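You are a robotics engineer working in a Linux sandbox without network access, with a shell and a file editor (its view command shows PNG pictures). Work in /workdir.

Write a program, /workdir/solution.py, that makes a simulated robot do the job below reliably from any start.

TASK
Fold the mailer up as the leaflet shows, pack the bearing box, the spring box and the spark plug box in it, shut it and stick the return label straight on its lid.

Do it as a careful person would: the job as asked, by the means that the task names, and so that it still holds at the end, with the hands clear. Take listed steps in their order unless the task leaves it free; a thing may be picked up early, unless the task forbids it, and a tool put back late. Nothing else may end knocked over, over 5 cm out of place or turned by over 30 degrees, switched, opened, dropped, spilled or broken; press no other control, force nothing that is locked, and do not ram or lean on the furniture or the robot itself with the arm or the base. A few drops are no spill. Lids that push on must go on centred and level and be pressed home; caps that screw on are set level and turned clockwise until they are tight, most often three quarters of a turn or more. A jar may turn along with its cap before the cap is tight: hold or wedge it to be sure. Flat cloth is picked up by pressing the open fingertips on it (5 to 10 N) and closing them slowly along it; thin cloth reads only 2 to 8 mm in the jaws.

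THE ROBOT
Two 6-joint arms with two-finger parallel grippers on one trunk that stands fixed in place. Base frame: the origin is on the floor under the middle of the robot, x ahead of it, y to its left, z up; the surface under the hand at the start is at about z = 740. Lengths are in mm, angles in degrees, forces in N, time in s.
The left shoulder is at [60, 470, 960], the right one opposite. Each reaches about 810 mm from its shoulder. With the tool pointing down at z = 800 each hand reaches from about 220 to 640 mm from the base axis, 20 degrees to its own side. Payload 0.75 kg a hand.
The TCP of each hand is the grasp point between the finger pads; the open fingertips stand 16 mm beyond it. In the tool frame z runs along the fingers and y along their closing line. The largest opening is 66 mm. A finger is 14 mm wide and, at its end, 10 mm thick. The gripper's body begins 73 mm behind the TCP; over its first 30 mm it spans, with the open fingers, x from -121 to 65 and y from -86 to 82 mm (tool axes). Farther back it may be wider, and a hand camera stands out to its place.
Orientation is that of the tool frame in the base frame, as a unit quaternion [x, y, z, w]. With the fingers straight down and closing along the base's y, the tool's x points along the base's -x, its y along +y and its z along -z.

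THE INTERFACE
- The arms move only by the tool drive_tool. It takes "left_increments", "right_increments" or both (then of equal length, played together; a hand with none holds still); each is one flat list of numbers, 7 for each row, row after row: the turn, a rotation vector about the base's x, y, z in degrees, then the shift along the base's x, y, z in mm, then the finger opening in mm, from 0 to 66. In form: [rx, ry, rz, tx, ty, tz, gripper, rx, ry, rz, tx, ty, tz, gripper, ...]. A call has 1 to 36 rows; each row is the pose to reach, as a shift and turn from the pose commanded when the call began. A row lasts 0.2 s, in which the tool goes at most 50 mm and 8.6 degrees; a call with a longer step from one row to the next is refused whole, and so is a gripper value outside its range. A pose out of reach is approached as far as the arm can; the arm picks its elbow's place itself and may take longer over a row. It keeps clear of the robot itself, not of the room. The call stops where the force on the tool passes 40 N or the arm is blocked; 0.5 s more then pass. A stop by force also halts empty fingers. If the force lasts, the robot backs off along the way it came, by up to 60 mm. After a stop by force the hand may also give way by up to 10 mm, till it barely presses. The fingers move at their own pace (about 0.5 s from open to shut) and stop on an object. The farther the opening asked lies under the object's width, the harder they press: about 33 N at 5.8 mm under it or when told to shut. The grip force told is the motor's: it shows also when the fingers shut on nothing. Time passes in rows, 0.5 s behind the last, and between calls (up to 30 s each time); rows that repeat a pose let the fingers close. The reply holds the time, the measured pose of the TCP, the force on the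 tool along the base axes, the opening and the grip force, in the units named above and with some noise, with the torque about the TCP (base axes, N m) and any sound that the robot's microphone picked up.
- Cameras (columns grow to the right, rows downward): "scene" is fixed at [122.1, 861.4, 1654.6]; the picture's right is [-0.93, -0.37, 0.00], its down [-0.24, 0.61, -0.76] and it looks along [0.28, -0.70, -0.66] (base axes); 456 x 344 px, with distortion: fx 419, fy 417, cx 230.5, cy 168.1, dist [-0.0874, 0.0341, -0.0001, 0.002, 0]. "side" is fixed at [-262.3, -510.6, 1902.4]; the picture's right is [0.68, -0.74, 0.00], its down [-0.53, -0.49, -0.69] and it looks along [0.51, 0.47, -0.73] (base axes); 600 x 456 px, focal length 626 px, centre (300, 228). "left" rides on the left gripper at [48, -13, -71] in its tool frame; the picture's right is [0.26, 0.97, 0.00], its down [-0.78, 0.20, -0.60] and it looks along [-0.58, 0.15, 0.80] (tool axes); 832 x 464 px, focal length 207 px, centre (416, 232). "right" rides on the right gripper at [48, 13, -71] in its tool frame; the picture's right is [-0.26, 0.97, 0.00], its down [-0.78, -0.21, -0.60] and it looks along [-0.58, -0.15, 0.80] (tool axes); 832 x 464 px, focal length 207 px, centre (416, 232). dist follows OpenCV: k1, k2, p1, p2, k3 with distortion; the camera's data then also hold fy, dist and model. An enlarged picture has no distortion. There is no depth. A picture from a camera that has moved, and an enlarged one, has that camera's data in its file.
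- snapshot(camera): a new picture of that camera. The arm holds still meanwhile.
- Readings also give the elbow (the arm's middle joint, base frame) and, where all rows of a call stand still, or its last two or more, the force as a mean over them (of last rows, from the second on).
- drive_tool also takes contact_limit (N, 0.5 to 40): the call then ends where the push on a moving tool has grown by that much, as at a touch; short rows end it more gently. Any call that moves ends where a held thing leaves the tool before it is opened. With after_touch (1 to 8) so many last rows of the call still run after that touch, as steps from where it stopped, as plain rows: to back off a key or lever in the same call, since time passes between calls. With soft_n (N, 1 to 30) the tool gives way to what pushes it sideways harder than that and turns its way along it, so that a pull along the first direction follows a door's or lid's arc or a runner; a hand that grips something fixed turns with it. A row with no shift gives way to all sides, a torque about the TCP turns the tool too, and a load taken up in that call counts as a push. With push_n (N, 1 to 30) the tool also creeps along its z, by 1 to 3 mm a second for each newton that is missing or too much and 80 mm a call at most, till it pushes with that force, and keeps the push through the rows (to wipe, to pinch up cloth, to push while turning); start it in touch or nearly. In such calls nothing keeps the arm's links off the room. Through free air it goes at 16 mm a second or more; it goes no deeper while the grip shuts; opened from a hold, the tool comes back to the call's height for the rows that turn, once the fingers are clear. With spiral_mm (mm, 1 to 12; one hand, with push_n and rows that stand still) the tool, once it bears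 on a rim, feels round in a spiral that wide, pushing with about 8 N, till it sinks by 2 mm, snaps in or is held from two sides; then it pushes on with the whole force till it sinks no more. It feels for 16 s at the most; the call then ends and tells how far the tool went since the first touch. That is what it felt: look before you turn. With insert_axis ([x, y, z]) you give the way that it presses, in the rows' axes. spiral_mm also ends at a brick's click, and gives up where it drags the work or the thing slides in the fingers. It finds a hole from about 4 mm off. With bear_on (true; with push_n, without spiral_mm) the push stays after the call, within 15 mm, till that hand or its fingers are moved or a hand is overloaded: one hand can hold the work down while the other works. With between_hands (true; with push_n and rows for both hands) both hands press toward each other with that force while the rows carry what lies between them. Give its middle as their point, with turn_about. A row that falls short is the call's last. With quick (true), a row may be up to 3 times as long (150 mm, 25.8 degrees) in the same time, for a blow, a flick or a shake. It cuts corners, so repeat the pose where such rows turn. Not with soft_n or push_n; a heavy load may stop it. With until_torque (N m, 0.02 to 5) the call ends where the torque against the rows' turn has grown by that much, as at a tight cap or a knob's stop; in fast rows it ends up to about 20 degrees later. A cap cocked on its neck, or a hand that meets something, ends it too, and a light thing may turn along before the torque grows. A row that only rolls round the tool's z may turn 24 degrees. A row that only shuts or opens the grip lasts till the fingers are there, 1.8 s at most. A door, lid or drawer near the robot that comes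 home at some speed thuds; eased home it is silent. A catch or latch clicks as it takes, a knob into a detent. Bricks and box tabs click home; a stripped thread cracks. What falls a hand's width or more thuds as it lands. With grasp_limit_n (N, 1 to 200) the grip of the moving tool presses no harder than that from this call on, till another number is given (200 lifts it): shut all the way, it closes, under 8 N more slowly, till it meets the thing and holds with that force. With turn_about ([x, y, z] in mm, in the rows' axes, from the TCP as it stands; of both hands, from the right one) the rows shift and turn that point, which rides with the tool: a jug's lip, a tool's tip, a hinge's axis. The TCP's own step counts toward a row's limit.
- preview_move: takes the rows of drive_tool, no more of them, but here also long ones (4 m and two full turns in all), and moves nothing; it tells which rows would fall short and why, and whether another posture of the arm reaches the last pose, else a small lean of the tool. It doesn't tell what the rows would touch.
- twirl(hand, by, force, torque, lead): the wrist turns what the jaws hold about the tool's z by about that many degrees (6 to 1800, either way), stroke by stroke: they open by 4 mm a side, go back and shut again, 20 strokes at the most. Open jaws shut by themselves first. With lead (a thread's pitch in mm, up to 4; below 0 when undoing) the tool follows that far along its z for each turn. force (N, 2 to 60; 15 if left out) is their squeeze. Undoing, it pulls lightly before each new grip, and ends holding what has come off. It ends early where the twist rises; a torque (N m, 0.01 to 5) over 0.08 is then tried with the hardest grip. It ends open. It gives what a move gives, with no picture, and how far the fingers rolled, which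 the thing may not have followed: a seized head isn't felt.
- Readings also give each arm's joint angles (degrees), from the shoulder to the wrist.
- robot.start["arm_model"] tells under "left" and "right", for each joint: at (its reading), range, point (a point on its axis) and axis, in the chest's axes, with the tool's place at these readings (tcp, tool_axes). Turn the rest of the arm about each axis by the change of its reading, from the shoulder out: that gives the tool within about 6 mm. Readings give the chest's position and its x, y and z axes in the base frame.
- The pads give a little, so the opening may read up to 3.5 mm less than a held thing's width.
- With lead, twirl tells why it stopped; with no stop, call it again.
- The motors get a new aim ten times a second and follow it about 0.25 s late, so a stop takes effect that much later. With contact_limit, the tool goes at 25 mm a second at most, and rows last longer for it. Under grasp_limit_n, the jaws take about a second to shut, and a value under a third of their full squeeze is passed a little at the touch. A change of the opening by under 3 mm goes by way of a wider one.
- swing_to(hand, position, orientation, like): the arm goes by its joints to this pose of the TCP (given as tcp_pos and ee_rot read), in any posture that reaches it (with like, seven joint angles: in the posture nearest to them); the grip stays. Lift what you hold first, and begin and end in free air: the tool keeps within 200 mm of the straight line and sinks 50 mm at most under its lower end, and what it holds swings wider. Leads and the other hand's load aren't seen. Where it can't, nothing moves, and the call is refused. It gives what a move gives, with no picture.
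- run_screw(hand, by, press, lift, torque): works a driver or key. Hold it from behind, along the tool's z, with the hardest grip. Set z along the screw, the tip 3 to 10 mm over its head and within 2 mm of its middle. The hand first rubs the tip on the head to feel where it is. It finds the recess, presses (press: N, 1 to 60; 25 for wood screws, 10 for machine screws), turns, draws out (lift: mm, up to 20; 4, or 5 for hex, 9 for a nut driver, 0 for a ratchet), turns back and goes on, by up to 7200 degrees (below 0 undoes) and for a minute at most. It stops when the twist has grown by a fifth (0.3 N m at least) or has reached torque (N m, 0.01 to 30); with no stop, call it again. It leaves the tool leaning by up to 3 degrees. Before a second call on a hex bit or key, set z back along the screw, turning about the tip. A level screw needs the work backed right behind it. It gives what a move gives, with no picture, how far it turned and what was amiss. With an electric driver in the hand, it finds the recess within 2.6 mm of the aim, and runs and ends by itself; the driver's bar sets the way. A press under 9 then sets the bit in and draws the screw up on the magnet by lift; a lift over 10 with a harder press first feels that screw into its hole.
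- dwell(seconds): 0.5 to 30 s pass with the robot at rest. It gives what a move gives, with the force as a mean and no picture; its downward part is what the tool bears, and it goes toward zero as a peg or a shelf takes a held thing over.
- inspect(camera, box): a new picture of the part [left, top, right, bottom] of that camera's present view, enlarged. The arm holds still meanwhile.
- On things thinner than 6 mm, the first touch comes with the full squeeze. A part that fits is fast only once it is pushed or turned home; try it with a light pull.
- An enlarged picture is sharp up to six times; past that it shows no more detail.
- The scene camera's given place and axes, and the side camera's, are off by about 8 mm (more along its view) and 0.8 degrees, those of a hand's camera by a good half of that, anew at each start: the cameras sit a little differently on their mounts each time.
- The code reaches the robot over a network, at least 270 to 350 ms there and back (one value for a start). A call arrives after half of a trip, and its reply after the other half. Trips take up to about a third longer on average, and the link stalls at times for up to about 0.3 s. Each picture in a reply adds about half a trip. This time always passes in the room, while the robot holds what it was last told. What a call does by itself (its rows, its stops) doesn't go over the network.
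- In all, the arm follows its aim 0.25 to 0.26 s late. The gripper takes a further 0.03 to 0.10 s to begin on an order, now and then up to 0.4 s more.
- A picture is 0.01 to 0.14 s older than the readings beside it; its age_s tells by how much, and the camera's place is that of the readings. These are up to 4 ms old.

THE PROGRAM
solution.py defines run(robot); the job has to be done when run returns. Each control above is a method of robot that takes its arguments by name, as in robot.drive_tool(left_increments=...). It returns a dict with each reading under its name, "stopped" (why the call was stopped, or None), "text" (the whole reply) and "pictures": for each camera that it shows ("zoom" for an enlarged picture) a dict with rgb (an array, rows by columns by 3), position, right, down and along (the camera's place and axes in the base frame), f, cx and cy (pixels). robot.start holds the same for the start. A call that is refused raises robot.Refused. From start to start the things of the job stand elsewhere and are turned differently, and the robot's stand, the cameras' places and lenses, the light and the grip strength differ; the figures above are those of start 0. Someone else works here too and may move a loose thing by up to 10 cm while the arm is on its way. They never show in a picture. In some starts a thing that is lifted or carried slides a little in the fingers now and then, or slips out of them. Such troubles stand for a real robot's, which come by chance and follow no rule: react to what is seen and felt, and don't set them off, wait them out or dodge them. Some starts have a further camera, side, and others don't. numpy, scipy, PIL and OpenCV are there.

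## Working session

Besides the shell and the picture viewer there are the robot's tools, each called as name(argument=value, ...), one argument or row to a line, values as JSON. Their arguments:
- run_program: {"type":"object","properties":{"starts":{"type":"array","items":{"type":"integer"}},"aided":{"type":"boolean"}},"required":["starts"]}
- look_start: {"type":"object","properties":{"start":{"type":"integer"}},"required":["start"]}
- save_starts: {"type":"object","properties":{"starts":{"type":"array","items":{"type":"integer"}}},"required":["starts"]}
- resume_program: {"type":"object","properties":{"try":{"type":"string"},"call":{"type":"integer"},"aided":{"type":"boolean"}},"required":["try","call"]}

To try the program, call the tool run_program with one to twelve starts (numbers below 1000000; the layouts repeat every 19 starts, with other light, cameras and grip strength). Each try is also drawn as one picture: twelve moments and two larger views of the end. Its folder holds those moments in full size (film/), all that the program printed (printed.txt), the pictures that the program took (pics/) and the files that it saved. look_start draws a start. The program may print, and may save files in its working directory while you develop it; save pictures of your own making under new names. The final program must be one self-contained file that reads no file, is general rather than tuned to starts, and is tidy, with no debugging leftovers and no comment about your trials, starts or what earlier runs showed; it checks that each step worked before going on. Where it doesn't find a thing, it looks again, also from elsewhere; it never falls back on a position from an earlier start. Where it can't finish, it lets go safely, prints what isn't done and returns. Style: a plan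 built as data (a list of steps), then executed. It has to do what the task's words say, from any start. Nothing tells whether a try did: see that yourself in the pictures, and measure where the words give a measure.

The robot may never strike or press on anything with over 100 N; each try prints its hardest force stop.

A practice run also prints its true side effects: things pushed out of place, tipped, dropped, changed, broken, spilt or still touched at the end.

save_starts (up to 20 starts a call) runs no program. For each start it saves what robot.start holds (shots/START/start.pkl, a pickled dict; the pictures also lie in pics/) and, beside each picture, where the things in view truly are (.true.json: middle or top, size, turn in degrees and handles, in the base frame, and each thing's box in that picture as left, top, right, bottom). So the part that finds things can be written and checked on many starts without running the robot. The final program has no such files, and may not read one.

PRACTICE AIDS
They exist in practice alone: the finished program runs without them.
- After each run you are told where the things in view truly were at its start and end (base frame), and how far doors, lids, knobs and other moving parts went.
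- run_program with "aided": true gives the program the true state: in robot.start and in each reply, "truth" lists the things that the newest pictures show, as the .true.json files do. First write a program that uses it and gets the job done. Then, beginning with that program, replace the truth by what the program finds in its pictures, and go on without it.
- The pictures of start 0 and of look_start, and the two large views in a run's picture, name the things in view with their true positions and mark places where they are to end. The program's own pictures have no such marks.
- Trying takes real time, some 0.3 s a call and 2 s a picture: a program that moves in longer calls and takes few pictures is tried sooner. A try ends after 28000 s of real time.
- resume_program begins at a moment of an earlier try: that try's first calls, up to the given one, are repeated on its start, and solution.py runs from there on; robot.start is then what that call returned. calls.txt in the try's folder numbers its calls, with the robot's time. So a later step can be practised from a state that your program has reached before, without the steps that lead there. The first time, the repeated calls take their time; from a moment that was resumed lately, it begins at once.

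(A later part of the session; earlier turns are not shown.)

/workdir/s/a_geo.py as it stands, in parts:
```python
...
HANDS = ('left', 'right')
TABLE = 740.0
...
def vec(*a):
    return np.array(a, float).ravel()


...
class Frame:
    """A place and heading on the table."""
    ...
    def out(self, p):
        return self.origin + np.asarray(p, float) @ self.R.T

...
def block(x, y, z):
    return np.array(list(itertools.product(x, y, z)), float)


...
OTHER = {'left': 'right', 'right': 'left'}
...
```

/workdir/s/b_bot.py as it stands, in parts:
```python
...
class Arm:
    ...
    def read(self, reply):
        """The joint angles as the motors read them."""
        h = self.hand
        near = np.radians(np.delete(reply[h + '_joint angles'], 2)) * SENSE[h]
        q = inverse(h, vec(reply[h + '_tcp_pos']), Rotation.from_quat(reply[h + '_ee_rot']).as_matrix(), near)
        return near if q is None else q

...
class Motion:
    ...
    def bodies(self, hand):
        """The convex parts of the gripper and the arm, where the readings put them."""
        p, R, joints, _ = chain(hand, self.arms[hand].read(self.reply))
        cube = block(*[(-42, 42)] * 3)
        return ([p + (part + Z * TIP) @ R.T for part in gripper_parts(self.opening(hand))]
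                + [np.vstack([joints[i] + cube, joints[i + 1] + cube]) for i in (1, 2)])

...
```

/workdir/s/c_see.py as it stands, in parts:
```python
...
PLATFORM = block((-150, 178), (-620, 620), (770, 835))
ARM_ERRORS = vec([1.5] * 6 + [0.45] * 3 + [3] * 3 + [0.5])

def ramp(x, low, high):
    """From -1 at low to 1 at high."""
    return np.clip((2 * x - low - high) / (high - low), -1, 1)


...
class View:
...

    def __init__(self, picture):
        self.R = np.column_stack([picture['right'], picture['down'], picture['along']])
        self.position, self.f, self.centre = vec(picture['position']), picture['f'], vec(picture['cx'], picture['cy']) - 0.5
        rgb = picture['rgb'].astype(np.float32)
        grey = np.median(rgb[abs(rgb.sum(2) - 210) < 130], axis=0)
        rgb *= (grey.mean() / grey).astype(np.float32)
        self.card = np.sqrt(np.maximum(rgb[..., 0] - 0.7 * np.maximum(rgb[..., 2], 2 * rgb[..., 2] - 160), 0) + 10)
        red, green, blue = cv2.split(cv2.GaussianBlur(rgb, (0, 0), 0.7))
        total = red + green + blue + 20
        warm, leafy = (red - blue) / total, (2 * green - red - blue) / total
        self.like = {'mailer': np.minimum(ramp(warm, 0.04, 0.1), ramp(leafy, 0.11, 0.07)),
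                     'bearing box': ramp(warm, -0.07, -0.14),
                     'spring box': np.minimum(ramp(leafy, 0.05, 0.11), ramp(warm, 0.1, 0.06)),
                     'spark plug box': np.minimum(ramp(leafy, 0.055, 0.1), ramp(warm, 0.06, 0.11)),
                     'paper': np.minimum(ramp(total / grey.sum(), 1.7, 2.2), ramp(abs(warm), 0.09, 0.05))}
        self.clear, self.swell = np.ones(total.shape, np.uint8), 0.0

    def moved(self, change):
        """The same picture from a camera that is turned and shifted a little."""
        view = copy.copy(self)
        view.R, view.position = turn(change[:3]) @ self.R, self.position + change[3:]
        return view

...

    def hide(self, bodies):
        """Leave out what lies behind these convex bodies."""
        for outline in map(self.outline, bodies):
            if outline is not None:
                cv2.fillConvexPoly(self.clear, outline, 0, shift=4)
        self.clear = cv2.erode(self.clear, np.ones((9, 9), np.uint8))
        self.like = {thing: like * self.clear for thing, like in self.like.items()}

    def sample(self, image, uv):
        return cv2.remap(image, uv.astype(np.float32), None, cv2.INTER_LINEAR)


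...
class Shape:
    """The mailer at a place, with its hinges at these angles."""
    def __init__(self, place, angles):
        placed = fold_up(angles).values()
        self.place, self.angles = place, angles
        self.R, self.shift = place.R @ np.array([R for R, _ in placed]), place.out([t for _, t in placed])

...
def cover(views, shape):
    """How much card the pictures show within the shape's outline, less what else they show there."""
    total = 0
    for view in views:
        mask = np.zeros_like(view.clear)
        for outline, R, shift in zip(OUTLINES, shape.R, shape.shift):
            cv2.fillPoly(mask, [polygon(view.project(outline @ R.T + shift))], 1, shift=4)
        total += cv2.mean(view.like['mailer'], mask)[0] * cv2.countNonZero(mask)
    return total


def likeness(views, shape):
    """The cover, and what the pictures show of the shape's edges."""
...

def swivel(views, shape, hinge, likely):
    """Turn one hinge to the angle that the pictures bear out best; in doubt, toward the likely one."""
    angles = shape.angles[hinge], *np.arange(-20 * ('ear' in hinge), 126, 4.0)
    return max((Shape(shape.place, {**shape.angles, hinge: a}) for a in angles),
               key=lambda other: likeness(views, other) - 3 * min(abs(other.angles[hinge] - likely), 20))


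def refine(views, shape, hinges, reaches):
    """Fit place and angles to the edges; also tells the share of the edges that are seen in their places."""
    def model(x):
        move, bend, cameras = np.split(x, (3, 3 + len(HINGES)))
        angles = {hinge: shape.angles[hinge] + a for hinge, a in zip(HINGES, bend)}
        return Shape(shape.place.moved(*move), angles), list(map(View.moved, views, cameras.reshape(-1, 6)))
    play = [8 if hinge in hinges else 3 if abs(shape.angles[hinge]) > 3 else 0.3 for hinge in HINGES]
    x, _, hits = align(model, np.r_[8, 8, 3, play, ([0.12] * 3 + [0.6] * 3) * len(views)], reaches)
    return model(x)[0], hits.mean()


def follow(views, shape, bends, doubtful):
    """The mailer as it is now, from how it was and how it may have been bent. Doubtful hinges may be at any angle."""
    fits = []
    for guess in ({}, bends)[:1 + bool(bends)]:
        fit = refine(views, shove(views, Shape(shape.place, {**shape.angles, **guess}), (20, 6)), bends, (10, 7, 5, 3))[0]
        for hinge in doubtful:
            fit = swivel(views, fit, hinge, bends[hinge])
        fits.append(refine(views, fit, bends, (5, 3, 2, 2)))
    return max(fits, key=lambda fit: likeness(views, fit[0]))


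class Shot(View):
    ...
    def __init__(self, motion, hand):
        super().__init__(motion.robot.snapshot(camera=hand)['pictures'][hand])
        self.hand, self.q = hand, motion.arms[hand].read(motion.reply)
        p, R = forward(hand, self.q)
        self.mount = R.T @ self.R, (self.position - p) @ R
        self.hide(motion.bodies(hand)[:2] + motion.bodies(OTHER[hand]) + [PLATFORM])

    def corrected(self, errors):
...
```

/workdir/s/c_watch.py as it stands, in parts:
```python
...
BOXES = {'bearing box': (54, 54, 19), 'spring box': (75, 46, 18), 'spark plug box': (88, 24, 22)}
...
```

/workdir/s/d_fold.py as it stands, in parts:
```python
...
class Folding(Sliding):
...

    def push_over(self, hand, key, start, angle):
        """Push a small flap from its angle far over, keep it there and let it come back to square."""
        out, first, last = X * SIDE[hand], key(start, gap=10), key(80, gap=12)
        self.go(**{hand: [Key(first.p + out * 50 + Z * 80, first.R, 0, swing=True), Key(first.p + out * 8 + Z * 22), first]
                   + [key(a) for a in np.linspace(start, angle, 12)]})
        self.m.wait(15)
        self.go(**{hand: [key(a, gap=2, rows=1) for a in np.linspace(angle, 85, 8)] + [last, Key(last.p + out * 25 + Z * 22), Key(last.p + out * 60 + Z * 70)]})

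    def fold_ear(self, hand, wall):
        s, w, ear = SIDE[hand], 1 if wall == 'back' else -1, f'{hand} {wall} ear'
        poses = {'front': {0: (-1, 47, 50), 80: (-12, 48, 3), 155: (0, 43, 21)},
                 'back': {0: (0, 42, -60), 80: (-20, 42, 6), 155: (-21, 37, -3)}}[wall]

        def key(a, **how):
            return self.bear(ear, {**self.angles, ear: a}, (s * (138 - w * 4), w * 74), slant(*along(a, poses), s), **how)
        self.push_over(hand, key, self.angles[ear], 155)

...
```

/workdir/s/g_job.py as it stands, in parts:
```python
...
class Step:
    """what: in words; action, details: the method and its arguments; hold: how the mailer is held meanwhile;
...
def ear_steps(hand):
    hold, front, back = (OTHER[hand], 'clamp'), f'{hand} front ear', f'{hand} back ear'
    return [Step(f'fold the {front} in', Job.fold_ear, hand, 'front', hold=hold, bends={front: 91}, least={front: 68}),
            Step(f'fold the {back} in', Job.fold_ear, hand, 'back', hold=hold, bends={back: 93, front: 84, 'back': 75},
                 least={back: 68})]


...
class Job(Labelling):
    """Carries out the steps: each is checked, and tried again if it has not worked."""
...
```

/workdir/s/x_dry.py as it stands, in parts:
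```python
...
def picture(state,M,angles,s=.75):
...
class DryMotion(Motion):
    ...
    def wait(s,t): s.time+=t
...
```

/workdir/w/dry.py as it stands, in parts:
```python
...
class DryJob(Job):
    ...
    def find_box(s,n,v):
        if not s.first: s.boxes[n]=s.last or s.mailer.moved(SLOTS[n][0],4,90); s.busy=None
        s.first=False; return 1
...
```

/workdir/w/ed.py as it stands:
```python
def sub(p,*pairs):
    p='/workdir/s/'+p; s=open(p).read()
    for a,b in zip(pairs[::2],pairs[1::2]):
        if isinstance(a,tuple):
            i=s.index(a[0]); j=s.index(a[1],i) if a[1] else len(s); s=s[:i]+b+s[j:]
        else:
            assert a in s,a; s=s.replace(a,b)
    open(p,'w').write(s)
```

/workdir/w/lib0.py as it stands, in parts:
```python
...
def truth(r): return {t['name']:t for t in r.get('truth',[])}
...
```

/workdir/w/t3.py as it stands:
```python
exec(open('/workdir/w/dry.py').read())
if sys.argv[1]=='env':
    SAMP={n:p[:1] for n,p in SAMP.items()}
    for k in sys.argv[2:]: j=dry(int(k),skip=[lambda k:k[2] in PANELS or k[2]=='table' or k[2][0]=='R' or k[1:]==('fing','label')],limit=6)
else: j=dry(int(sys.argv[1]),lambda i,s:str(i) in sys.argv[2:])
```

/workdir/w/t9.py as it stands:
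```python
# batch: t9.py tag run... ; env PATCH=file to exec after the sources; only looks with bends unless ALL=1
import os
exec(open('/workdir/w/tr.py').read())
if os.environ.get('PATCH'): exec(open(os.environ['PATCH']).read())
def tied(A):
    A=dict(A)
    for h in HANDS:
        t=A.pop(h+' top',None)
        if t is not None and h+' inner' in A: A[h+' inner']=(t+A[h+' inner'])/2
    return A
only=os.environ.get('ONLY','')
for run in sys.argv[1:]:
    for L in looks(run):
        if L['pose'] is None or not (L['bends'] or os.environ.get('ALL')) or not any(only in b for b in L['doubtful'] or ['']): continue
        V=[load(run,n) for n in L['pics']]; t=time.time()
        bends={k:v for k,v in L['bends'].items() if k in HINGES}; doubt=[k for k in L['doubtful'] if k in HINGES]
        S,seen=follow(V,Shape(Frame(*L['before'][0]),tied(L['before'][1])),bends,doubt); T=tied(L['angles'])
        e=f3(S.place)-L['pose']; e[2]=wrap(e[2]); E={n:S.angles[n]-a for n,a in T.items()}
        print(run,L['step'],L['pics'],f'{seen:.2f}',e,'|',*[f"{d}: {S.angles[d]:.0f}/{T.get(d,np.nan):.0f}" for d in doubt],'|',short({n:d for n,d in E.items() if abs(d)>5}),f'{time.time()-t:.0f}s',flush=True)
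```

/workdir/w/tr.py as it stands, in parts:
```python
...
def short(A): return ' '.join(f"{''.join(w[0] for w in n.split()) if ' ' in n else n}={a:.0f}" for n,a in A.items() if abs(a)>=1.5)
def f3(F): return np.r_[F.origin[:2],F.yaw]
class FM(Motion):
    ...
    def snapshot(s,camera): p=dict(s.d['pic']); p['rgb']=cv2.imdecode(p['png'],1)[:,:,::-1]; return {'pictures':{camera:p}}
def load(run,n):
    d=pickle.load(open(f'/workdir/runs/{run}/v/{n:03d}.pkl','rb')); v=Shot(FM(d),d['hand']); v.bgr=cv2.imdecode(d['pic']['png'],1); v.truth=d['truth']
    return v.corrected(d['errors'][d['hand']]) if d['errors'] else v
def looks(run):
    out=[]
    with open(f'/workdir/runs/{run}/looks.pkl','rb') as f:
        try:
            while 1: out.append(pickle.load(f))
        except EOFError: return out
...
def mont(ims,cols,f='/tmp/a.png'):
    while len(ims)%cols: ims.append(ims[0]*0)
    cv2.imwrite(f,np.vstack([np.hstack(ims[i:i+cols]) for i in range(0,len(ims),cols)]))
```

View /tmp/a.png

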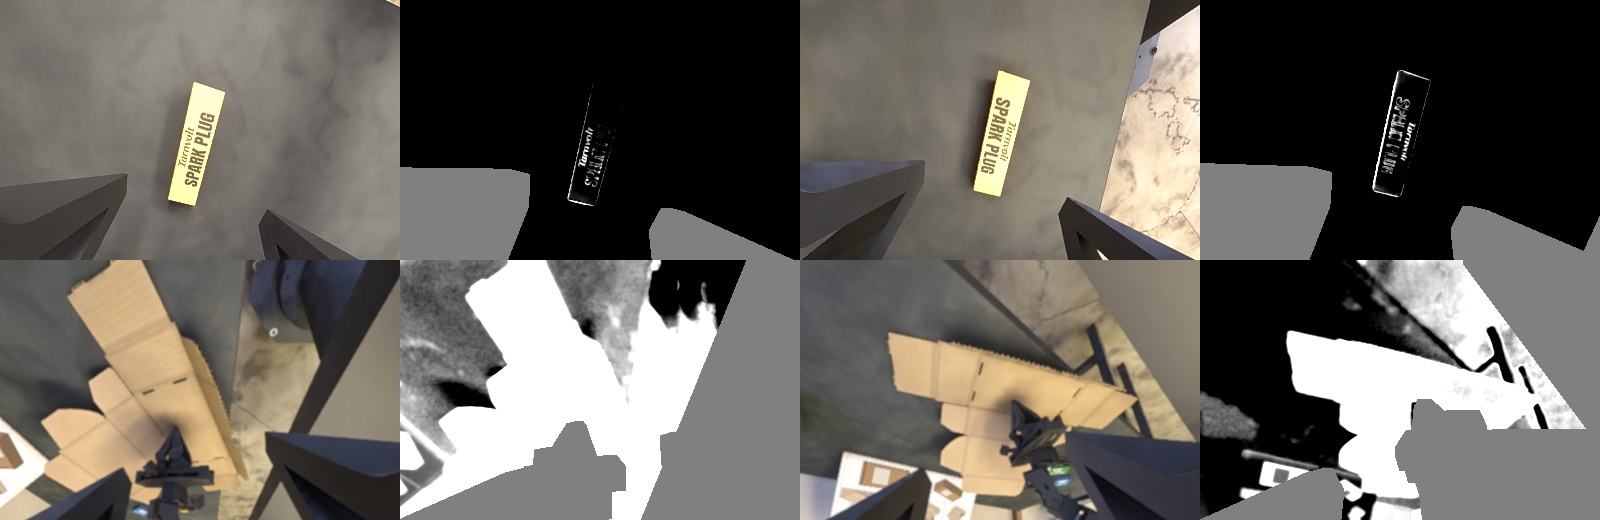

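```bash
cd /workdir; python3 - <<'E' || exit
exec(open('w/ed.py').read())
sub('c_see.py',
("    def __init__(self, picture):","    def moved(self, change)"),
'''    def __init__(self, picture, hiding):
        self.R = np.column_stack([picture['right'], picture['down'], picture['along']])
        self.position, self.f, self.centre = vec(picture['position']), picture['f'], vec(picture['cx'], picture['cy']) - 0.5
        raw, self.swell = picture['rgb'].astype(np.float32), 0.0
        self.clear = cv2.erode(1 - self.silhouette(hiding, raw), np.ones((9, 9), np.uint8))
        on_table = self.silhouette([TABLE_TOP], raw)
        grey = self.table_colour(raw[on_table * self.clear > 0] if (on_table * self.clear).sum() > 999 else raw.reshape(-1, 3))
        rgb = raw * (grey.mean() / grey).astype(np.float32)
        self.card = np.sqrt(np.maximum(rgb[..., 0] - 0.7 * np.maximum(rgb[..., 2], 2 * rgb[..., 2] - 160), 0) + 10)
        red, green, blue = cv2.split(cv2.GaussianBlur(rgb, (0, 0), 0.7))
        total = red + green + blue + 20
        warm, leafy = (red - blue) / total, (2 * green - red - blue) / total
        glaring = np.minimum(ramp(raw[..., :2].min(2), 215, 240), ramp(raw[..., 1] - raw[..., 2], 15, 35))
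        like = {'mailer': np.minimum(ramp(warm, 0.04, 0.1), ramp(leafy, 0.11, 0.07)),
                'bearing box': ramp(warm, -0.07, -0.14),
                'spring box': np.minimum(ramp(leafy, 0.05, 0.11), ramp(warm, 0.1, 0.06)),
                'spark plug box': np.maximum(np.minimum(ramp(leafy, 0.055, 0.1), ramp(warm, 0.06, 0.11)), glaring),
                'paper': np.minimum(ramp(total / grey.sum(), 1.7, 2.2), ramp(abs(warm), 0.09, 0.05))}
        like['card, not floor'] = np.minimum(like['mailer'], 0.2 + 0.8 * on_table.astype(np.float32))
        self.like = {thing: image * self.clear for thing, image in like.items()}

    @staticmethod
    def table_colour(pixels):
        """The table is darker than anything on it."""
        total = pixels.sum(1)
        return np.median(pixels[total <= np.percentile(total, 15) * 1.5], axis=0) + 1

''',
("    def hide(self, bodies):","    def sample("),
'''    def silhouette(self, bodies, image):
        """Ones where these convex bodies stand in the picture."""
        mask = np.zeros(image.shape[:2], np.uint8)
        for outline in map(self.outline, bodies):
            if outline is not None:
                cv2.fillConvexPoly(mask, outline, 1, shift=4)
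        return mask

''',
"ARM_ERRORS =","TABLE_TOP = block((290, 680), (-480, 520), [TABLE])\nARM_ERRORS =",
"cv2.mean(view.like['mailer'], mask)","cv2.mean(view.like['card, not floor'], mask)",
"        super().__init__(motion.robot.snapshot(camera=hand)['pictures'][hand])\n","        super().__init__(motion.robot.snapshot(camera=hand)['pictures'][hand],\n                         motion.bodies(hand)[:2] + motion.bodies(OTHER[hand]) + [PLATFORM])\n",
"        self.hide(motion.bodies(hand)[:2] + motion.bodies(OTHER[hand]) + [PLATFORM])\n","")
E
cat > w/t10.py <<'E'
# colour classes against truth: t10.py run...
exec(open('/workdir/w/tr.py').read())
import os
for run in sys.argv[1:]:
    S=pickle.load(open(f'runs/{run}/state1.pkl','rb'))['job']; bias=vec(*S['bias'][:2],0); res={n:[] for n in BOXES}; tab=[]
    for f in sorted(os.listdir(f'runs/{run}/v')):
        d=pickle.load(open(f'runs/{run}/v/{f}','rb'))
        if d['hand'] not in HANDS or not d['errors'] or (d['step'] not in(1,2,3,26,27,28) and int(f[:3])%6): continue
        v=load(run,int(f[:3]))
        m=v.silhouette([block((480,600),(380,500),[740]),block((300,400),(-480,-420),[740]),block((520,620),(-200,-150),[740])],v.bgr)*v.clear
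        if m.sum()>500 and d['step']<10: tab.append((np.median(v.like['mailer'][m>0]),f[:3]))
        for n,t in v.truth.items():
            if n in BOXES and t.get('tilt',0)<10 and t['centre'][2]<756:
                l,w,h=BOXES[n]; F=Frame(*(vec(t['centre'])+bias)[:2],t['yaw']); m=v.silhouette([F.out(block((-l/2+5,l/2-5),(-w/2+4,w/2-4),[h]))],v.bgr)*v.clear
                if m.sum()>500: res[n].append((v.like[n][m>0].mean(),f[:3]))
    print(run,*[f"{n.split()[0]} {len(r)}: "+' '.join(f'{a:.2f}@{b}' for a,b in sorted(r)[:2]) for n,r in res.items()],'table',' '.join(f'{a:.1f}@{b}' for a,b in sorted(tab)[-2:]),sep=' | ')
E
export OMP_NUM_THREADS=1; (python3 w/t10.py 070_start{20,21,23,24,26,28} > /tmp/o1 2>&1 & python3 w/t10.py 070_start{29,30,31,32,33,35} > /tmp/o2 2>&1; wait); cat /tmp/o1 /tmp/o2
```

```text
070_start20 | bearing 16: -1.00@132 -0.15@114 | spring 11: -0.44@112 0.17@109 | spark 12: 0.21@105 0.42@104 | table | -1.0@029 -1.0@042
070_start21 | bearing 18: -1.00@108 -1.00@114 | spring 14: -1.00@144 -0.14@116 | spark 11: -1.00@144 0.62@103 | table | 1.0@028 1.0@030
070_start23 | bearing 85: -0.08@099 -0.07@211 | spring 102: 0.33@136 0.33@167 | spark 54: 0.17@224 0.22@102 | table | -1.0@036 -1.0@042
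070_start24 | bearing 28: -1.00@168 -1.00@174 | spring 28: -1.00@168 -1.00@174 | spark 16: -1.00@168 -1.00@174 | table | -1.0@030 -1.0@048
070_start26 | bearing 18: -1.00@121 -1.00@150 | spring 29: -1.00@156 -0.33@129 | spark 20: -1.00@156 -0.27@122 | table | -1.0@054 -1.0@060
070_start28 | bearing 1: 0.30@024 | spring 9: 0.48@022 0.50@023 | spark 6: 0.42@024 0.76@078 | table | -1.0@036 -1.0@042
070_start29 | bearing 17: -1.00@106 -1.00@138 | spring 13: -1.00@138 -1.00@144 | spark 13: -1.00@138 -1.00@144 | table | -1.0@042 -1.0@048
070_start30 | bearing 23: -1.00@150 0.10@111 | spring 24: -1.00@144 -1.00@150 | spark 15: -1.00@150 0.59@120 | table | -1.0@048 -1.0@054
070_start31 | bearing 3: 0.27@042 0.34@035 | spring 18: 0.40@023 0.44@032 | spark 5: 0.08@022 0.78@027 | table | -1.0@044 -1.0@045
070_start32 | bearing 18: -1.00@132 -1.00@138 | spring 19: -1.00@109 -1.00@138 | spark 6: -0.98@138 0.73@110 | table | -1.0@036 -1.0@042
070_start33 | bearing 102: -1.00@151 -0.02@159 | spring 135: 0.28@059 0.30@156 | spark 65: 0.02@182 0.24@243 | table | -1.0@084 -1.0@090
070_start35 | bearing 4: 0.15@024 0.16@023 | spring 8: 0.56@042 0.56@084 | spark 3: 0.76@027 0.80@028 | table | 1.0@026 1.0@030
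```

```bash
cd /workdir; cat > w/t.py <<'E'
exec(open('/workdir/w/tr.py').read())
ims=[]
for a in sys.argv[1:]:
    run,n,thing=a.split(':'); v=load('070_start'+run,int(n)); thing=[k for k in v.like if k.startswith(thing)][0]
    ims+= [cv2.resize(i,None,fx=.48,fy=.48,interpolation=cv2.INTER_AREA) for i in (v.bgr,np.dstack([(v.like[thing]*127+128).astype(np.uint8)]*3))]
mont(ims,4)
E
python3 w/t.py 21:28:mailer 35:26:mailer 31:22:spark 33:182:spark 33:87:card 35:24:bear
```

```text
(no output)
```

View /tmp/a.png

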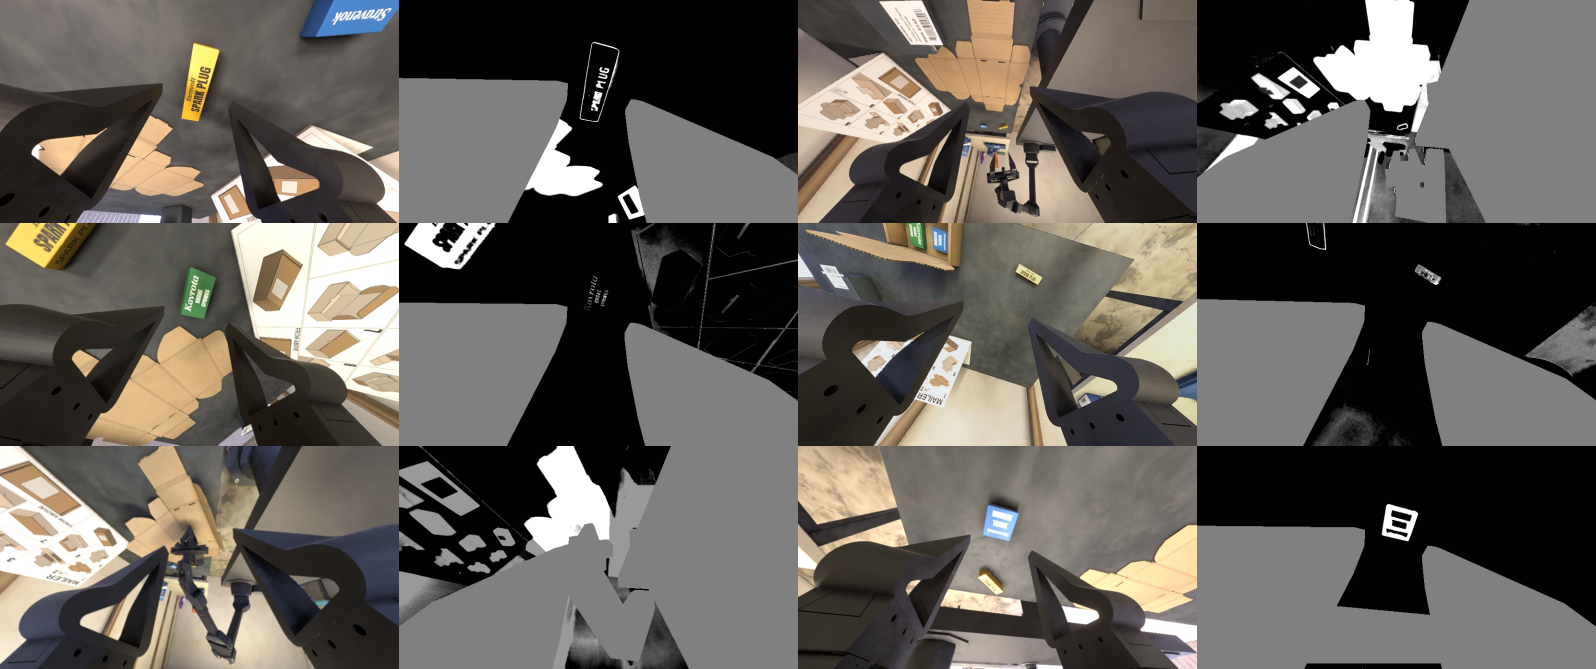

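```bash
cd /workdir; cat > w/t.py <<'E'
exec(open('/workdir/w/tr.py').read())
j=Job(None)
for run,n in (('070_start23',[107]),('070_start33',[157]),('070_start23',range(108,113)),('070_start33',range(158,163))):
    V=[load(run,k) for k in n]; print(j.find_box('spark plug box',V),f3(j.boxes['spark plug box']),V[0].truth['spark plug box']['centre'])
E
python3 w/t.py; export OMP_NUM_THREADS=1; ONLY=front python3 w/t9.py 070_start33 | cut -c13-120 | head -7;  for r in 28 35 20; do sed -n '/== 23 /,/== 25 /p' runs/070_start$r/log.txt | cut -c1-165 | sed 's/lo=90 li=90 lfe=90 lbe=90//' | head -24 | grep -v 'g66 F[0-9]*$'; done
```

```text
1.0 [372.2 386.2   0.2] [365.0, 388.0, 751.0]
0.9772727272727273 [396.5 371.1  79. ] [387.0, 374.0, 751.0]
0.4 [372.  386.7  -0.1] [365.0, 388.0, 751.0]
0.40606060606060607 [395.1 371.   78.9] [387.0, 374.0, 751.0]
8 [85, 86] 0.83 [ 0.3 -0.  -0.1] | front: 11/12 |  3s
9 [87, 88] 0.83 [-0.2 -0.3 -0. ] | front: 55/54 |  3s
9 [89, 90] 0.79 [ 0.5 -0.1 -0.1] | front: 57/56 |  3s
9 [91, 92] 0.78 [ 1.7  0.5 -0.3] | front: 58/58 |  3s
9 [93, 94] 0.74 [ 2.4  1.1 -0.5] | front: 59/59 |  3s
11 [101, 102] 0.87 [0.3 1.7 0.2] | front: 88/88 |  3s
13 [113, 114] 0.89 [ 0.5 -0.6 -0.1] | right front ear: 88/91 |  3s
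== 23 t1039 lift the right side flap
        t1047 r[189,-98,149] e[-1,2,-1] g24 F7
    look[89, 90]  [363.1  20.8 -91.8] front=85 back=89  rfe=75 rbe=92  ERR [-0.7 -0.1  0.1] 
        t1068 l[-42,-57,45] e[0,0,0] g3 F19
    look[91, 92]  [361.8  22.6 -91.7] front=90 back=89  rfe=75 rbe=91  ERR [ 0.   0.5 -0.4] 
        t1087 r[245,0,2] e[-2,2,0] F9
        t1094 r[252,-5,75] e[0,-3,-2] F4 l[-40,-56,45] e[0,-1,0] g2 F21
    look[93, 94]  [360.9  22.  -91.7] front=90 back=90  ri=7 rfe=75 rbe=90  ERR [ 0.1  0.4 -0.3] 
== 24 t1105 raise the right side
        t1116 r[255,1,6] e[1,3,1] F4
        t1125 r[71,-8,100] e[-1,-1,-2] F9 l[-41,-56,45] e[0,-2,0] g2 F14
        t1135 r[197,-4,132] e[2,1,-2] F4 l[-41,-56,45] e[0,-1,0] g2 F16
    look[95, 96]  [361.1  21.1 -92.3] front=90 back=89  ri=11 rfe=75 rbe=89  ERR [ 0.1  0.2 -0.2] 
        t1157 r[252,2,18] e[0,4,2] F4
        t1167 r[73,-7,101] e[1,-1,-2] F8 l[-41,-56,45] e[0,-2,0] g3 F13
        t1177 r[196,-4,130] e[1,1,-4] F5 l[-41,-56,44] e[0,-1,-1] g2 F16
== 23 t1112 lift the right side flap
        t1120 r[189,-102,149] e[-1,-2,-1] g24 F7
    look[92, 93]  [369.7  17.5 -92.5] front=86 back=87  rfe=74 rbe=94  ERR [-0.5 -1.4  0. ] 
        t1143 l[-40,-58,45] e[2,-1,0] g3 F18
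    look[94, 95]  [368.1  16.8 -93. ] front=90 back=88  rfe=75 rbe=92 TILT 1 ERR [ 0.5 -1.4 -0.1] 
        t1163 r[249,-2,1] e[2,0,0] F16
        t1169 r[252,-3,76] e[-1,-1,0] F4 l[-41,-57,45] e[1,-2,0] g3 F19
    look[96, 97]  [367.5  17.1 -92.5] front=90 back=88  ri=8 rfe=75 rbe=91  ERR [-0.1 -2.  -0.1] 
== 24 t1181 raise the right side
        t1192 r[255,-3,10] e[1,-1,3] F2
        t1202 r[73,-7,101] e[1,-1,-1] F7 l[-41,-56,45] e[2,-2,0] g3 F16
        t1212 r[196,-5,133] e[1,0,-2] F4 l[-41,-56,45] e[1,-2,0] g3 F16
    look[98, 99]  [368.1  16.5 -93. ] front=90 back=88  ri=10 rfe=76 rbe=90  ERR [-0.1 -2.1 -0.1] 
        t1235 r[254,-1,14] e[1,1,1] F4
        t1244 r[73,-8,101] e[1,-1,-1] F7 l[-41,-57,45] e[2,-2,0] g3 F16
        t1254 r[196,-4,133] e[1,0,-2] F4 l[-41,-57,45] e[1,-2,0] g3 F13
== 23 t977 lift the right side flap
        t985 r[188,-99,148] e[-2,1,-2] g24 F7
    look[86, 87]  [367.2  19.6 -92.9] front=86 back=86  rfe=84 rbe=90  ERR [-1.3 -1.3  0.1] 
        t1007 l[-43,-56,45] e[-1,0,0] g2 F18
    look[88, 89]  [366.4  20.1 -93.2] front=90 back=87  rfe=83 rbe=90  ERR [ 0.5 -1.  -0.3] 
        t1026 r[248,-2,2] e[1,0,1] F10
        t1033 r[252,-3,77] e[0,-1,0] F5 l[-42,-56,45] e[0,0,0] g2 F18
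    look[90, 91]  [366.   19.3 -92.9] front=90 back=87  ri=8 rfe=84 rbe=90  ERR [ 0.1 -1.7 -0.3] 
== 24 t1044 raise the right side
        t1054 r[254,-1,10] e[0,1,2] F3
        t1064 r[72,-6,104] e[-1,1,2] F8 l[-43,-56,45] e[0,0,0] g2 F14
        t1073 r[196,-4,132] e[1,1,-2] F5 l[-43,-56,44] e[-1,0,-1] g2 F18
    look[92, 93]  [366.   19.6 -93. ] front=91 back=87  ro=48 ri=13 rfe=85 rbe=89  ERR [ 0.1 -1.4 -0.3] rfe=-5
== 25 t1084 roll the right side over and lock it
```

```bash
cd /workdir; cat > w/t.py <<'E'
exec(open('/workdir/w/tr.py').read())
for k in (20,21,23,24,26,28,29,30,32,33,35):
    o={}
    for L in looks(f'070_start{k}'):
        for e in ('right front ear','right back ear','left front ear','left back ear'):
            a=L['angles'].get(e)
            if a and 12<L['step']<25 and a>40 and (e not in o or abs(o[e][-1][1]-a)>2): o.setdefault(e,[]).append((L['step'],round(a),round(L['got'][1][e])))
    print(k,*[short({e:2})[:3]+' '+' '.join(f'{s}:{a}/{g}' for s,a,g in v) for e,v in o.items()],sep=' | ')
E
python3 w/t.py; for r in 21 35; do sed -n '/== 20 /,/== 22 /p' runs/070_start$r/log.txt | grep -v 'g66 F[0-9]*$' | sed 's/rfe=.*ERR/ERR/' | cut -c1-140 | grep -v '== 22' | sed -n '5,40p' ; done
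```

```text
20 | rfe 13:91/89 14:86/84 24:90/85 | rbe 16:89/90 | lfe 16:91/92 | lbe 23:90/90
21 | rfe 13:91/89 | rbe 16:92/93 | lfe 16:92/92 21:90/84 | lbe 23:90/90
23 | rfe 13:92/93 | rbe 16:92/92 | lfe 16:91/92 | lbe 23:90/90
24 | rfe 13:91/92 | rbe 16:91/92 | lfe 16:91/92 | lbe 23:90/90
26 | rfe 13:91/90 | rbe 16:91/91 | lfe 16:91/92 | lbe 23:90/90
28 | rfe 13:91/89 14:74/76 24:76/76 | rbe 16:91/90 | lfe 16:91/92 | lbe 23:90/90
29 | rfe 13:91/89 | rbe 16:91/91 | lfe 16:91/92 | lbe 23:90/90
30 | rfe 13:92/89 | rbe 16:90/91 | lfe 16:91/91 | lbe 23:90/90
32 | rfe 13:91/87 | rbe 16:91/92 | lfe 16:91/90 | lbe 23:90/90
33 | rfe 13:91/88 14:81/80 24:90/82 | rbe 16:91/91 | lfe 16:91/92 | lbe 23:90/90
35 | rfe 13:91/80 14:74/75 24:77/76 | rbe 16:91/91 | lfe 16:91/93 | lbe 23:90/90
    look[84, 85]  [366.3  21.5 -91.9] front=87 back=84 lo=50 li=11 lfe=92 lbe=95 ERR [0.6 1.4 0.1] front=-4
== 21 t944 roll the left side over and lock it
        t955 l[-217,-7,64] e[0,0,1] g56 F4
        t964 l[-112,-12,48] e[-2,-1,-5] g56 F9 r[45,-56,43] e[0,-2,-2] g2 F18
        t973 l[-95,-3,24] e[-2,1,0] g31 F4
      t979 heard: click, click
        t979 l[-102,0,26] e[0,2,4] g17 F13
        t981 l[-99,-2,23] e[0,0,1] g30 F8
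        t988 l[-118,-6,117] e[1,0,0] F8
    look[86, 87]  [367.9  19.8 -92.3] front=86 back=86 lo=127 li=19 lfe=84 lbe=85 ERR [ 0.1 -1.5  0.5] front=-5 lfe=-6
        t1010 l[-92,-13,63] e[-1,0,1] g56 F3
        t1019 l[-121,-11,40] e[-9,-2,-11] g56 F7 r[43,-58,43] e[0,-3,-2] g3 F19
        t1028 l[-98,-3,21] e[-5,1,-2] g30 F6
        t1033 l[-105,2,26] e[-3,4,3] g17 F12
        t1038 l[-104,1,26] e[-1,4,3] g19 F9
      t1040 stopped in row 4 (left hand): the held thing left the tool; the commanded pose is now the measured one
        t1048 l[-104,1,27] e[-1,3,4] g20 F12
        t1050 l[-99,-1,23] e[0,1,1] g30 F9
        t1056 l[-118,-7,117] e[1,-1,0] F7
    look[88, 89]  [368.6  16.2 -92.2] front=86 back=86 lo=88 li=90 lfe=92 lbe=89 ERR [ 0.2 -1.   0.5] front=-5
    look[86, 87]  [369.6  18.5 -92.4] front=84 back=88 lo=50 li=11 lfe=91 lbe=96 ERR [ 1.4 -0.2  0. ] front=-7 rbe=4
== 21 t992 roll the left side over and lock it
        t1002 l[-217,-7,64] e[1,0,1] g56 F2
        t1012 l[-112,-13,47] e[-2,-2,-6] g56 F9 r[40,-57,44] e[-1,-2,-1] g2 F17
        t1021 l[-96,-3,23] e[-3,1,-1] g30 F5
      t1026 heard: click, click
        t1026 l[-103,0,24] e[-1,2,2] g17 F13
        t1028 l[-97,-2,23] e[2,0,1] g30 F8
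        t1035 l[-117,-7,117] e[2,-1,-1] F6
    look[88, 89]  [372.9  16.8 -93.2] front=84 back=88 lo=125 li=19 lfe=83 lbe=86 ERR [ 2.1 -3.2  0.3] front=-8 rbe=4 lfe=-6
        t1056 l[-94,-14,64] e[1,-1,2] g56 F3
        t1066 l[-122,-11,39] e[-10,-2,-13] g56 F7 r[41,-61,43] e[0,-4,-2] g2 F16
        t1075 l[-97,-3,21] e[-4,1,-3] g30 F7
        t1080 l[-105,2,25] e[-3,4,2] g17 F15
        t1085 l[-104,1,25] e[-2,3,3] g18 F10
        t1092 l[-104,0,25] e[-1,2,2] g20 F13
        t1094 l[-98,-2,23] e[1,0,1] g30 F9
        t1100 l[-119,-7,119] e[0,-1,2] F8
    look[90, 91]  [372.6  13.8 -93. ] front=85 back=87 lo=89 li=93 lfe=82 lbe=83 ERR [ 1.5 -2.2  0.4] front=-6 rbe=5 lfe=-8
```

```bash
cd /workdir; python3 - <<'E' || exit
exec(open('w/ed.py').read())
sub('c_see.py',('def swivel(','def refine('),'''def merit(views, shape, likely):
    """The likeness; in doubt, the likely angles win."""
    return likeness(views, shape) - sum(3 * min(abs(shape.angles[hinge] - a), 20) for hinge, a in likely.items())


def swivel(views, shape, hinge, likely):
    """Turn one hinge to the angle that the pictures bear out best."""
    angles = shape.angles[hinge], *np.arange(-20 * ('ear' in hinge), 94 if hinge.endswith(('outer', 'inner')) else 126, 4.0)
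    return max((Shape(shape.place, {**shape.angles, hinge: a}) for a in angles), key=lambda other: merit(views, other, likely))


''','fit = swivel(views, fit, hinge, bends[hinge])','fit = swivel(views, fit, hinge, bends)',
'key=lambda fit: likeness(views, fit[0]))','key=lambda fit: merit(views, fit[0], bends))')
E
export OMP_NUM_THREADS=1; (ONLY=outer python3 w/t9.py 070_start{21,35,28} 066_start8 | cut -c10-130 > /tmp/o1 & python3 w/t3.py 9 13 14 16 17 > /tmp/o2; wait); cat /tmp/o1 /tmp/o2; sed -n '/== 14 /,/== 15 /p' runs/070_start28/log.txt | cut -c1-150;  sed -n '/== 17 /,/== 18 /p' runs/070_start28/log.txt | cut -c1-170 | head -5
```

```text
21 20 [84, 85] 0.86 [0.5 1.5 0.1] | left outer: 50/nan |  4s
21 21 [86, 87] 0.82 [ 0.  -3.   0.7] | left outer: 88/nan left inner: 91/nan | front=-5 lfe=-7 4s
21 21 [88, 89] 0.86 [ 0.2 -0.9  0.5] | left outer: 88/nan left inner: 90/nan |  4s
21 24 [96, 97] 0.78 [ 0.6 -1.4 -0.4] | right outer: 48/nan |  3s
21 25 [98, 99] 0.76 [ 0.9 -0.7 -0.1] | right outer: 89/nan right inner: 90/nan |  4s
35 20 [86, 87] 0.77 [ 1.4 -0.2  0. ] | left outer: 50/nan | front=-7 2s
35 21 [88, 89] 0.76 [ 1.7 -5.2  0.5] | left outer: 88/nan left inner: 89/nan | front=-7 lfe=-8 3s
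35 21 [90, 91] 0.81 [ 1.5 -2.3  0.4] | left outer: 89/nan left inner: 93/nan | front=-6 lfe=-8 3s
35 24 [98, 99] 0.84 [-0.1 -2.1 -0.1] | right outer: 0/nan |  6s
35 24 [100, 101] 0.83 [-0.  -2.1 -0.1] | right outer: 0/nan |  4s
35 24 [102, 103] 0.84 [-0.1 -3.1 -0.2] | right outer: 1/nan |  3s
35 24 [104, 105] 0.85 [ 0.  -1.5 -0.1] | right outer: 1/nan |  3s
28 20 [85, 86] 0.84 [-0.1  1.6  0.1] | left outer: 50/nan |  2s
28 21 [87, 88] 0.84 [0.4 0.2 0.3] | left outer: 89/nan left inner: 90/nan | front=-7 3s
28 24 [95, 96] 0.82 [ 0.1  0.1 -0.2] | right outer: 1/nan |  2s
28 24 [97, 98] 0.85 [ 0.1  0.2 -0.2] | right outer: 1/nan |  2s
28 24 [99, 100] 0.83 [ 0.2  0.8 -0.2] | right outer: 0/nan |  2s
28 24 [101, 102] 0.83 [ 0.6  0.8 -0.3] | right outer: 0/nan |  2s
8 19 [86, 87] 0.79 [-0.2  0.1 -0.1] | left outer: 52/nan left inner: 58/nan | front=-8 4s
8 19 [88, 89, 90, 91] 0.84 [-0.8 -0.8 -0.1] | left outer: 49/52 left inner: 48/47 left front ear: 94/91 left back ear: 95
8 19 [106, 107] 0.81 [-0.1  0.1  0.1] | left outer: 46/nan left inner: 53/nan | front=-6 5s
9 13 fold the right front ear in | l.fing/front=-5#62@44 r.fing/front=-5#60@0 r.fing/rfront ear=-0#65@30
9 14 fold the right back ear in | l.fing/front=-5#69@0 r.fing/rback ear=-0#69@28 r.rail/rwing=3#69@50 r.fing/rfront ear=4#70@0 r.cube/router=8#69@50 r.cube/rtop=8#69@50 r.cube/rinner=9#70@0
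9 16 fold the left front ear in | r.fing/front=-5#75@42 l.fing/front=-5#73@0 l.fing/lfront ear=-0#78@26
9 17 fold the left back ear in | r.fing/front=-5#82@0 l.fing/lback ear=-1#82@34 l.rail/table=2#82@28 l.rail/lwing=3#82@51 l.fing/lfront ear=9#83@2
9 time 1381 drags 1 staged 1 [[355, 50], [355, 50], [370, 20], [370, 20]]
== 14 t641 fold the right back ear in
        t656 r[74,36,20] e[1,1,-1] F7
        t676 r[187,31,91] e[0,3,0] F7
        t682 r[216,-45,246] e[-1,-1,1] g66 F4
        t688 r[198,-120,275] e[-3,0,0] g66 F7
    look[65, 66]  [367.5  20.8 -92.7] front=90 back=78 lfe=-11 lbe=-20 rfe=76 rbe=90  ERR [-0.1  0.1 -0.2] 
== 15 t689 bring the tray to the middle
== 17 t771 fold the left back ear in
      t778 left hand out of reach, approached as far as the arm can: row 12 (row 12: the arm can't take that pose from this posture; short by 16.0 mm and 5.0 degrees)
        t780 l[-104,98,303] e[0,0,0] F1
        t785 r[189,-100,148] e[-1,0,-2] g24 F7
        t792 l[-213,-60,244] e[0,0,-1] g66 F6 r[216,-49,243] e[0,0,-2] g66 F6
```

```bash
cd /workdir; python3 - <<'E' || exit
exec(open('w/ed.py').read())
sub('d_fold.py','def push_over(self, hand, key, start, angle):','def push_over(self, hand, key, start, angle, seconds=15):',
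'''for a in np.linspace(start, angle, 12)]})
        self.m.wait(15)''','''for a in np.linspace(start, angle, 12)]})
        self.m.wait(seconds)''',
'def fold_ear(self, hand, wall):','def fold_ear(self, hand, wall, angle=155, seconds=15):',
'self.push_over(hand, key, self.angles[ear], 155)','self.push_over(hand, key, self.angles[ear], angle, seconds)')
sub('g_job.py',"""bends={back: 93, front: 84, 'back': 75},
                 least={back: 68})]""","""bends={back: 93, front: 86, 'back': 75},
                 least={back: 68}),
            Step(f'set the {front} square again', Job.fold_ear, hand, 'front', 104, 1, hold=hold, bends={front: 91},
                 least={front: 85}, slack=8)]""")
E
sed -n '/== 32 /,$p' runs/070_start30/log.txt | sed 's/lo=90 li=90 lfe=90 lbe=90//; s/ro=90 ri=90 rfe=90 rbe=90//' | grep -v 'g66 F[0-9]*$' | cut -c1-150; grep -h 'label \|slid' runs/070_start{20,21,24,26,29,32}/log.txt | grep -v '^==' | cut -c1-110 | awk '/slid/||/None/{print substr($0,1,75);next}{print}' | sed 's/array//; s/place.*//' | paste - - - | cut -c1-220
```

```text
== 32 t1651 shut the lid
      t1668 stopped in row 27 (left hand): the held thing left the tool; the commanded pose is now the measured one
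        t1672 l[49,-31,88] e[3,0,6] g38 F7 r[104,-4,63] e[1,-3,-4] F19
        t1676 l[42,-55,65] e[0,2,3] g66 F22 r[104,-4,63] e[1,-2,-4] F9
        t1694 l[43,-54,123] e[1,3,0] g66 F5 r[104,-3,63] e[1,-2,-4] F14
    look[141, 142]  [364.9  18.8 -89.8] front=92 back=88 lid=94 tuck=89  lw=92  rw=94  ERR [ 0.  -1.4  0. ] tuck=4
== 33 t1706 stick the label on
        t1712 r[188,-25,139] e[-2,0,-1] F6
    look[143, 144]  [364.2  19.9 -89.8] front=93 back=87 lid=97 tuck=89  lw=92  rw=95  ERR [-0.9 -0.7 -0.3] 
    label 144 None [454.0, -435.0, 815.0] -50.0 0 place [364.3  -0.1 -89.8]
    label 147 [ 1.5 -1.8  0.2] [454.0, -435.0, 815.0] -50.0 0 place [ 452.5 -437.   -50.2]
        t1740 r[17,-27,3] e[1,0,3] F14
        t1745 r[15,-22,91] e[-1,0,1] F7
      t1750 stopped in row 19 (right hand): the held thing left the tool; the commanded pose is now the measured one
        t1752 r[286,149,59] e[0,0,0] F2
    look[148, 149]  [364.9  18.9 -89.8] front=92 back=88 lid=97 tuck=89  lw=92  rw=95  ERR [-0.2 -1.7 -0.3] 
    label 149 None [539.0, -287.0, 846.0] -86.0 70 place [365.   -1.1 -89.8]
        t1770 r[17,-29,47] e[1,-2,2] F5
    label 150 [ 1.7 -4.4  2.5] [362.0, -1.0, 833.0] -86.0 31 place [365.   -1.1 -89.8]
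        t1780 r[16,-28,45] e[0,-1,0] F6
    label 151 [ 0.8  1.2 -1.5] [367.0, 1.0, 832.0] -88.0 31 place [365.   -1.1 -89.8]
        t1792 l[-58,11,71] e[2,1,1] F6
        t1795 r[15,-26,13] e[-1,0,1] F4
        t1798 l[1,22,6] e[1,0,4] F19
        t1801 r[42,-39,15] e[-1,0,-4] g10 F20
        t1804 r[49,-42,93] e[-1,1,-1] g10 F7 l[-58,9,59] e[2,-1,-1] F8
== 34 t1804 press the label down
    look[152, 153]  [318.5 -11.9 -84.7] front=92 back=89 lid=94 tuck=89  lw=92  rw=95  ERR [-0.8 -0.1 -0.2] lid=8
    label 154 None [346.0, -158.0, 974.0] 149.0 101 place [320.3 -31.8 -84.7]
    look[155, 156]  [318.5 -12.  -84.5] front=94 back=89 lid=94 tuck=89  lw=92  rw=95  ERR [-0.8 -0.2  0.1] 
    label 157 None [298.0, -191.0, 968.0] 147.0 100 place [320.4 -31.9 -84.5]
FAILED the label is not on the lid
    slid (([-1.4,  1.5,  0. ]), np.float64(-0.05957663412241532), np.f	    slid (([-4.1,  0.1,  0. ]), np.float64(-0.11676857360585302), np.f	    slid (([0.5, 0.4, 0. ]), np.float64(0.27026003723332614), np.float
    label 135 None [598.0, -316.0, 815.0] -78.0 0 	    label 138 [0.3 1.4 0.4] [598.0, -316.0, 815.0] -78.0 0 	    label 139 [2.9 0.5 1.2] [363.0, -3.0, 836.0] -88.0 31 
    label 142 [ 3.   1.4 -1.1] [365.0, -1.0, 804.0] -93.0 2 	    label 143 [ 3.5  1.6 -1.1] [365.0, -1.0, 804.0] -93.0 2 	    slid (([-3.4, -0.7,  0. ]), np.float64(-0.3163250549786656), np.fl
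    slid (([-0.1, -1.1,  0. ]), np.float64(0.09828113160366936), np.fl	    slid (([0.1, 0.2, 0. ]), np.float64(-0.3560771589942924), np.float	    label 139 None [635.0, -400.0, 815.0] -129.0 0 
    label 142 [ 0.1 -0.3  0.4] [635.0, -400.0, 815.0] -129.0 0 	    label 143 [-1.2  1.7  2.7] [363.0, 3.0, 835.0] -87.0 31 	    label 144 [ 1.3 -0.3 -0.4] [361.0, 0.0, 836.0] -90.0 31 
    label 147 [ 1.7  1.9 -3.1] [363.0, 1.0, 804.0] -94.0 2 	    label 148 [ 1.6  3.6 -3. ] [365.0, 1.0, 804.0] -94.0 2 	    slid (([-3.8, -0.8,  0. ]), np.float64(0.16305552772534782), np.fl
    slid None	    slid None	    slid (([ 0.5, -0.3,  0. ]), np.float64(0.17087317830138327), np.fl
    slid (([ 0.9, -0.5,  0. ]), np.float64(-0.03590948575020203), np.f	    label 166 None [440.0, -383.0, 815.0] -73.0 0 	    label 169 [-1.   1.2  0.5] [440.0, -383.0, 815.0] -73.0 0 
    label 170 [-1.6 -2.2 -0.3] [371.0, 1.0, 842.0] -90.0 23 	    label 173 [4.4 0.8 1.4] [373.0, -3.0, 804.0] -91.0 2 	    label 174 [4.4 0.6 1.4] [373.0, -3.0, 804.0] -91.0 2 
    slid (([-2.1,  1. ,  0. ]), np.float64(0.1410403531699962), np.flo	    slid (([ 0. , -0.2,  0. ]), np.float64(-0.042207343798803976), np.	    slid (([-0.6,  1.1,  0. ]), np.float64(-1.344145959134841), np.flo
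    label 152 None [500.0, -309.0, 815.0] -90.0 0 	    label 155 [-0.9  0.2  0.2] [500.0, -309.0, 815.0] -90.0 0 	    label 156 [1.  3.2 0.5] [362.0, 3.0, 833.0] -88.0 31 
    label 159 [ 0.8  4.7 -2.6] [365.0, 5.0, 804.0] -92.0 2 	    label 160 [ 1.1  7.8 -2.6] [367.0, 5.0, 804.0] -92.0 2 	    slid (([-0.5,  1.5,  0. ]), np.float64(0.27163969538266075), np.fl
    slid (([-0.2, -1.5,  0. ]), np.float64(2.0458379703526286), np.flo	    slid (([-0.7, -1.2,  0. ]), np.float64(-0.01227906498713649), np.f	    label 137 None [602.0, -296.0, 815.0] -93.0 0 
    label 140 [-2.9  1.9  0.3] [602.0, -296.0, 815.0] -93.0 0 	    label 141 [-0.8 -1.1 -1.1] [362.0, -3.0, 841.0] -88.0 25 	    label 144 [ 2.4  2.3 -1.6] [365.0, -4.0, 804.0] -92.0 2 
    label 145 [ 3.3  3.8 -1.6] [366.0, -5.0, 804.0] -92.0 2 	    slid (([-1.3,  1.1,  0. ]), np.float64(-0.28859836618654366), np.f	    slid (([2.4, 0.5, 0. ]), np.float64(-0.04174209256175265), np.floa
    slid (([-0. ,  2.8,  0. ]), np.float64(-0.06608908813115733), np.f	    label 134 None [452.0, -254.0, 815.0] -103.0 0 	    label 137 [-1.1 -0.1  0. ] [452.0, -254.0, 815.0] -103.0 0 
    label 138 [ 0.4  2.3 -0.1] [369.0, 48.0, 834.0] -91.0 30 	    label 141 [ 0.9  4.5 -3.1] [371.0, 49.0, 804.0] -96.0 2 	    label 142 [ 1.   6.6 -3.1] [373.0, 49.0, 804.0] -96.0 2 
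```

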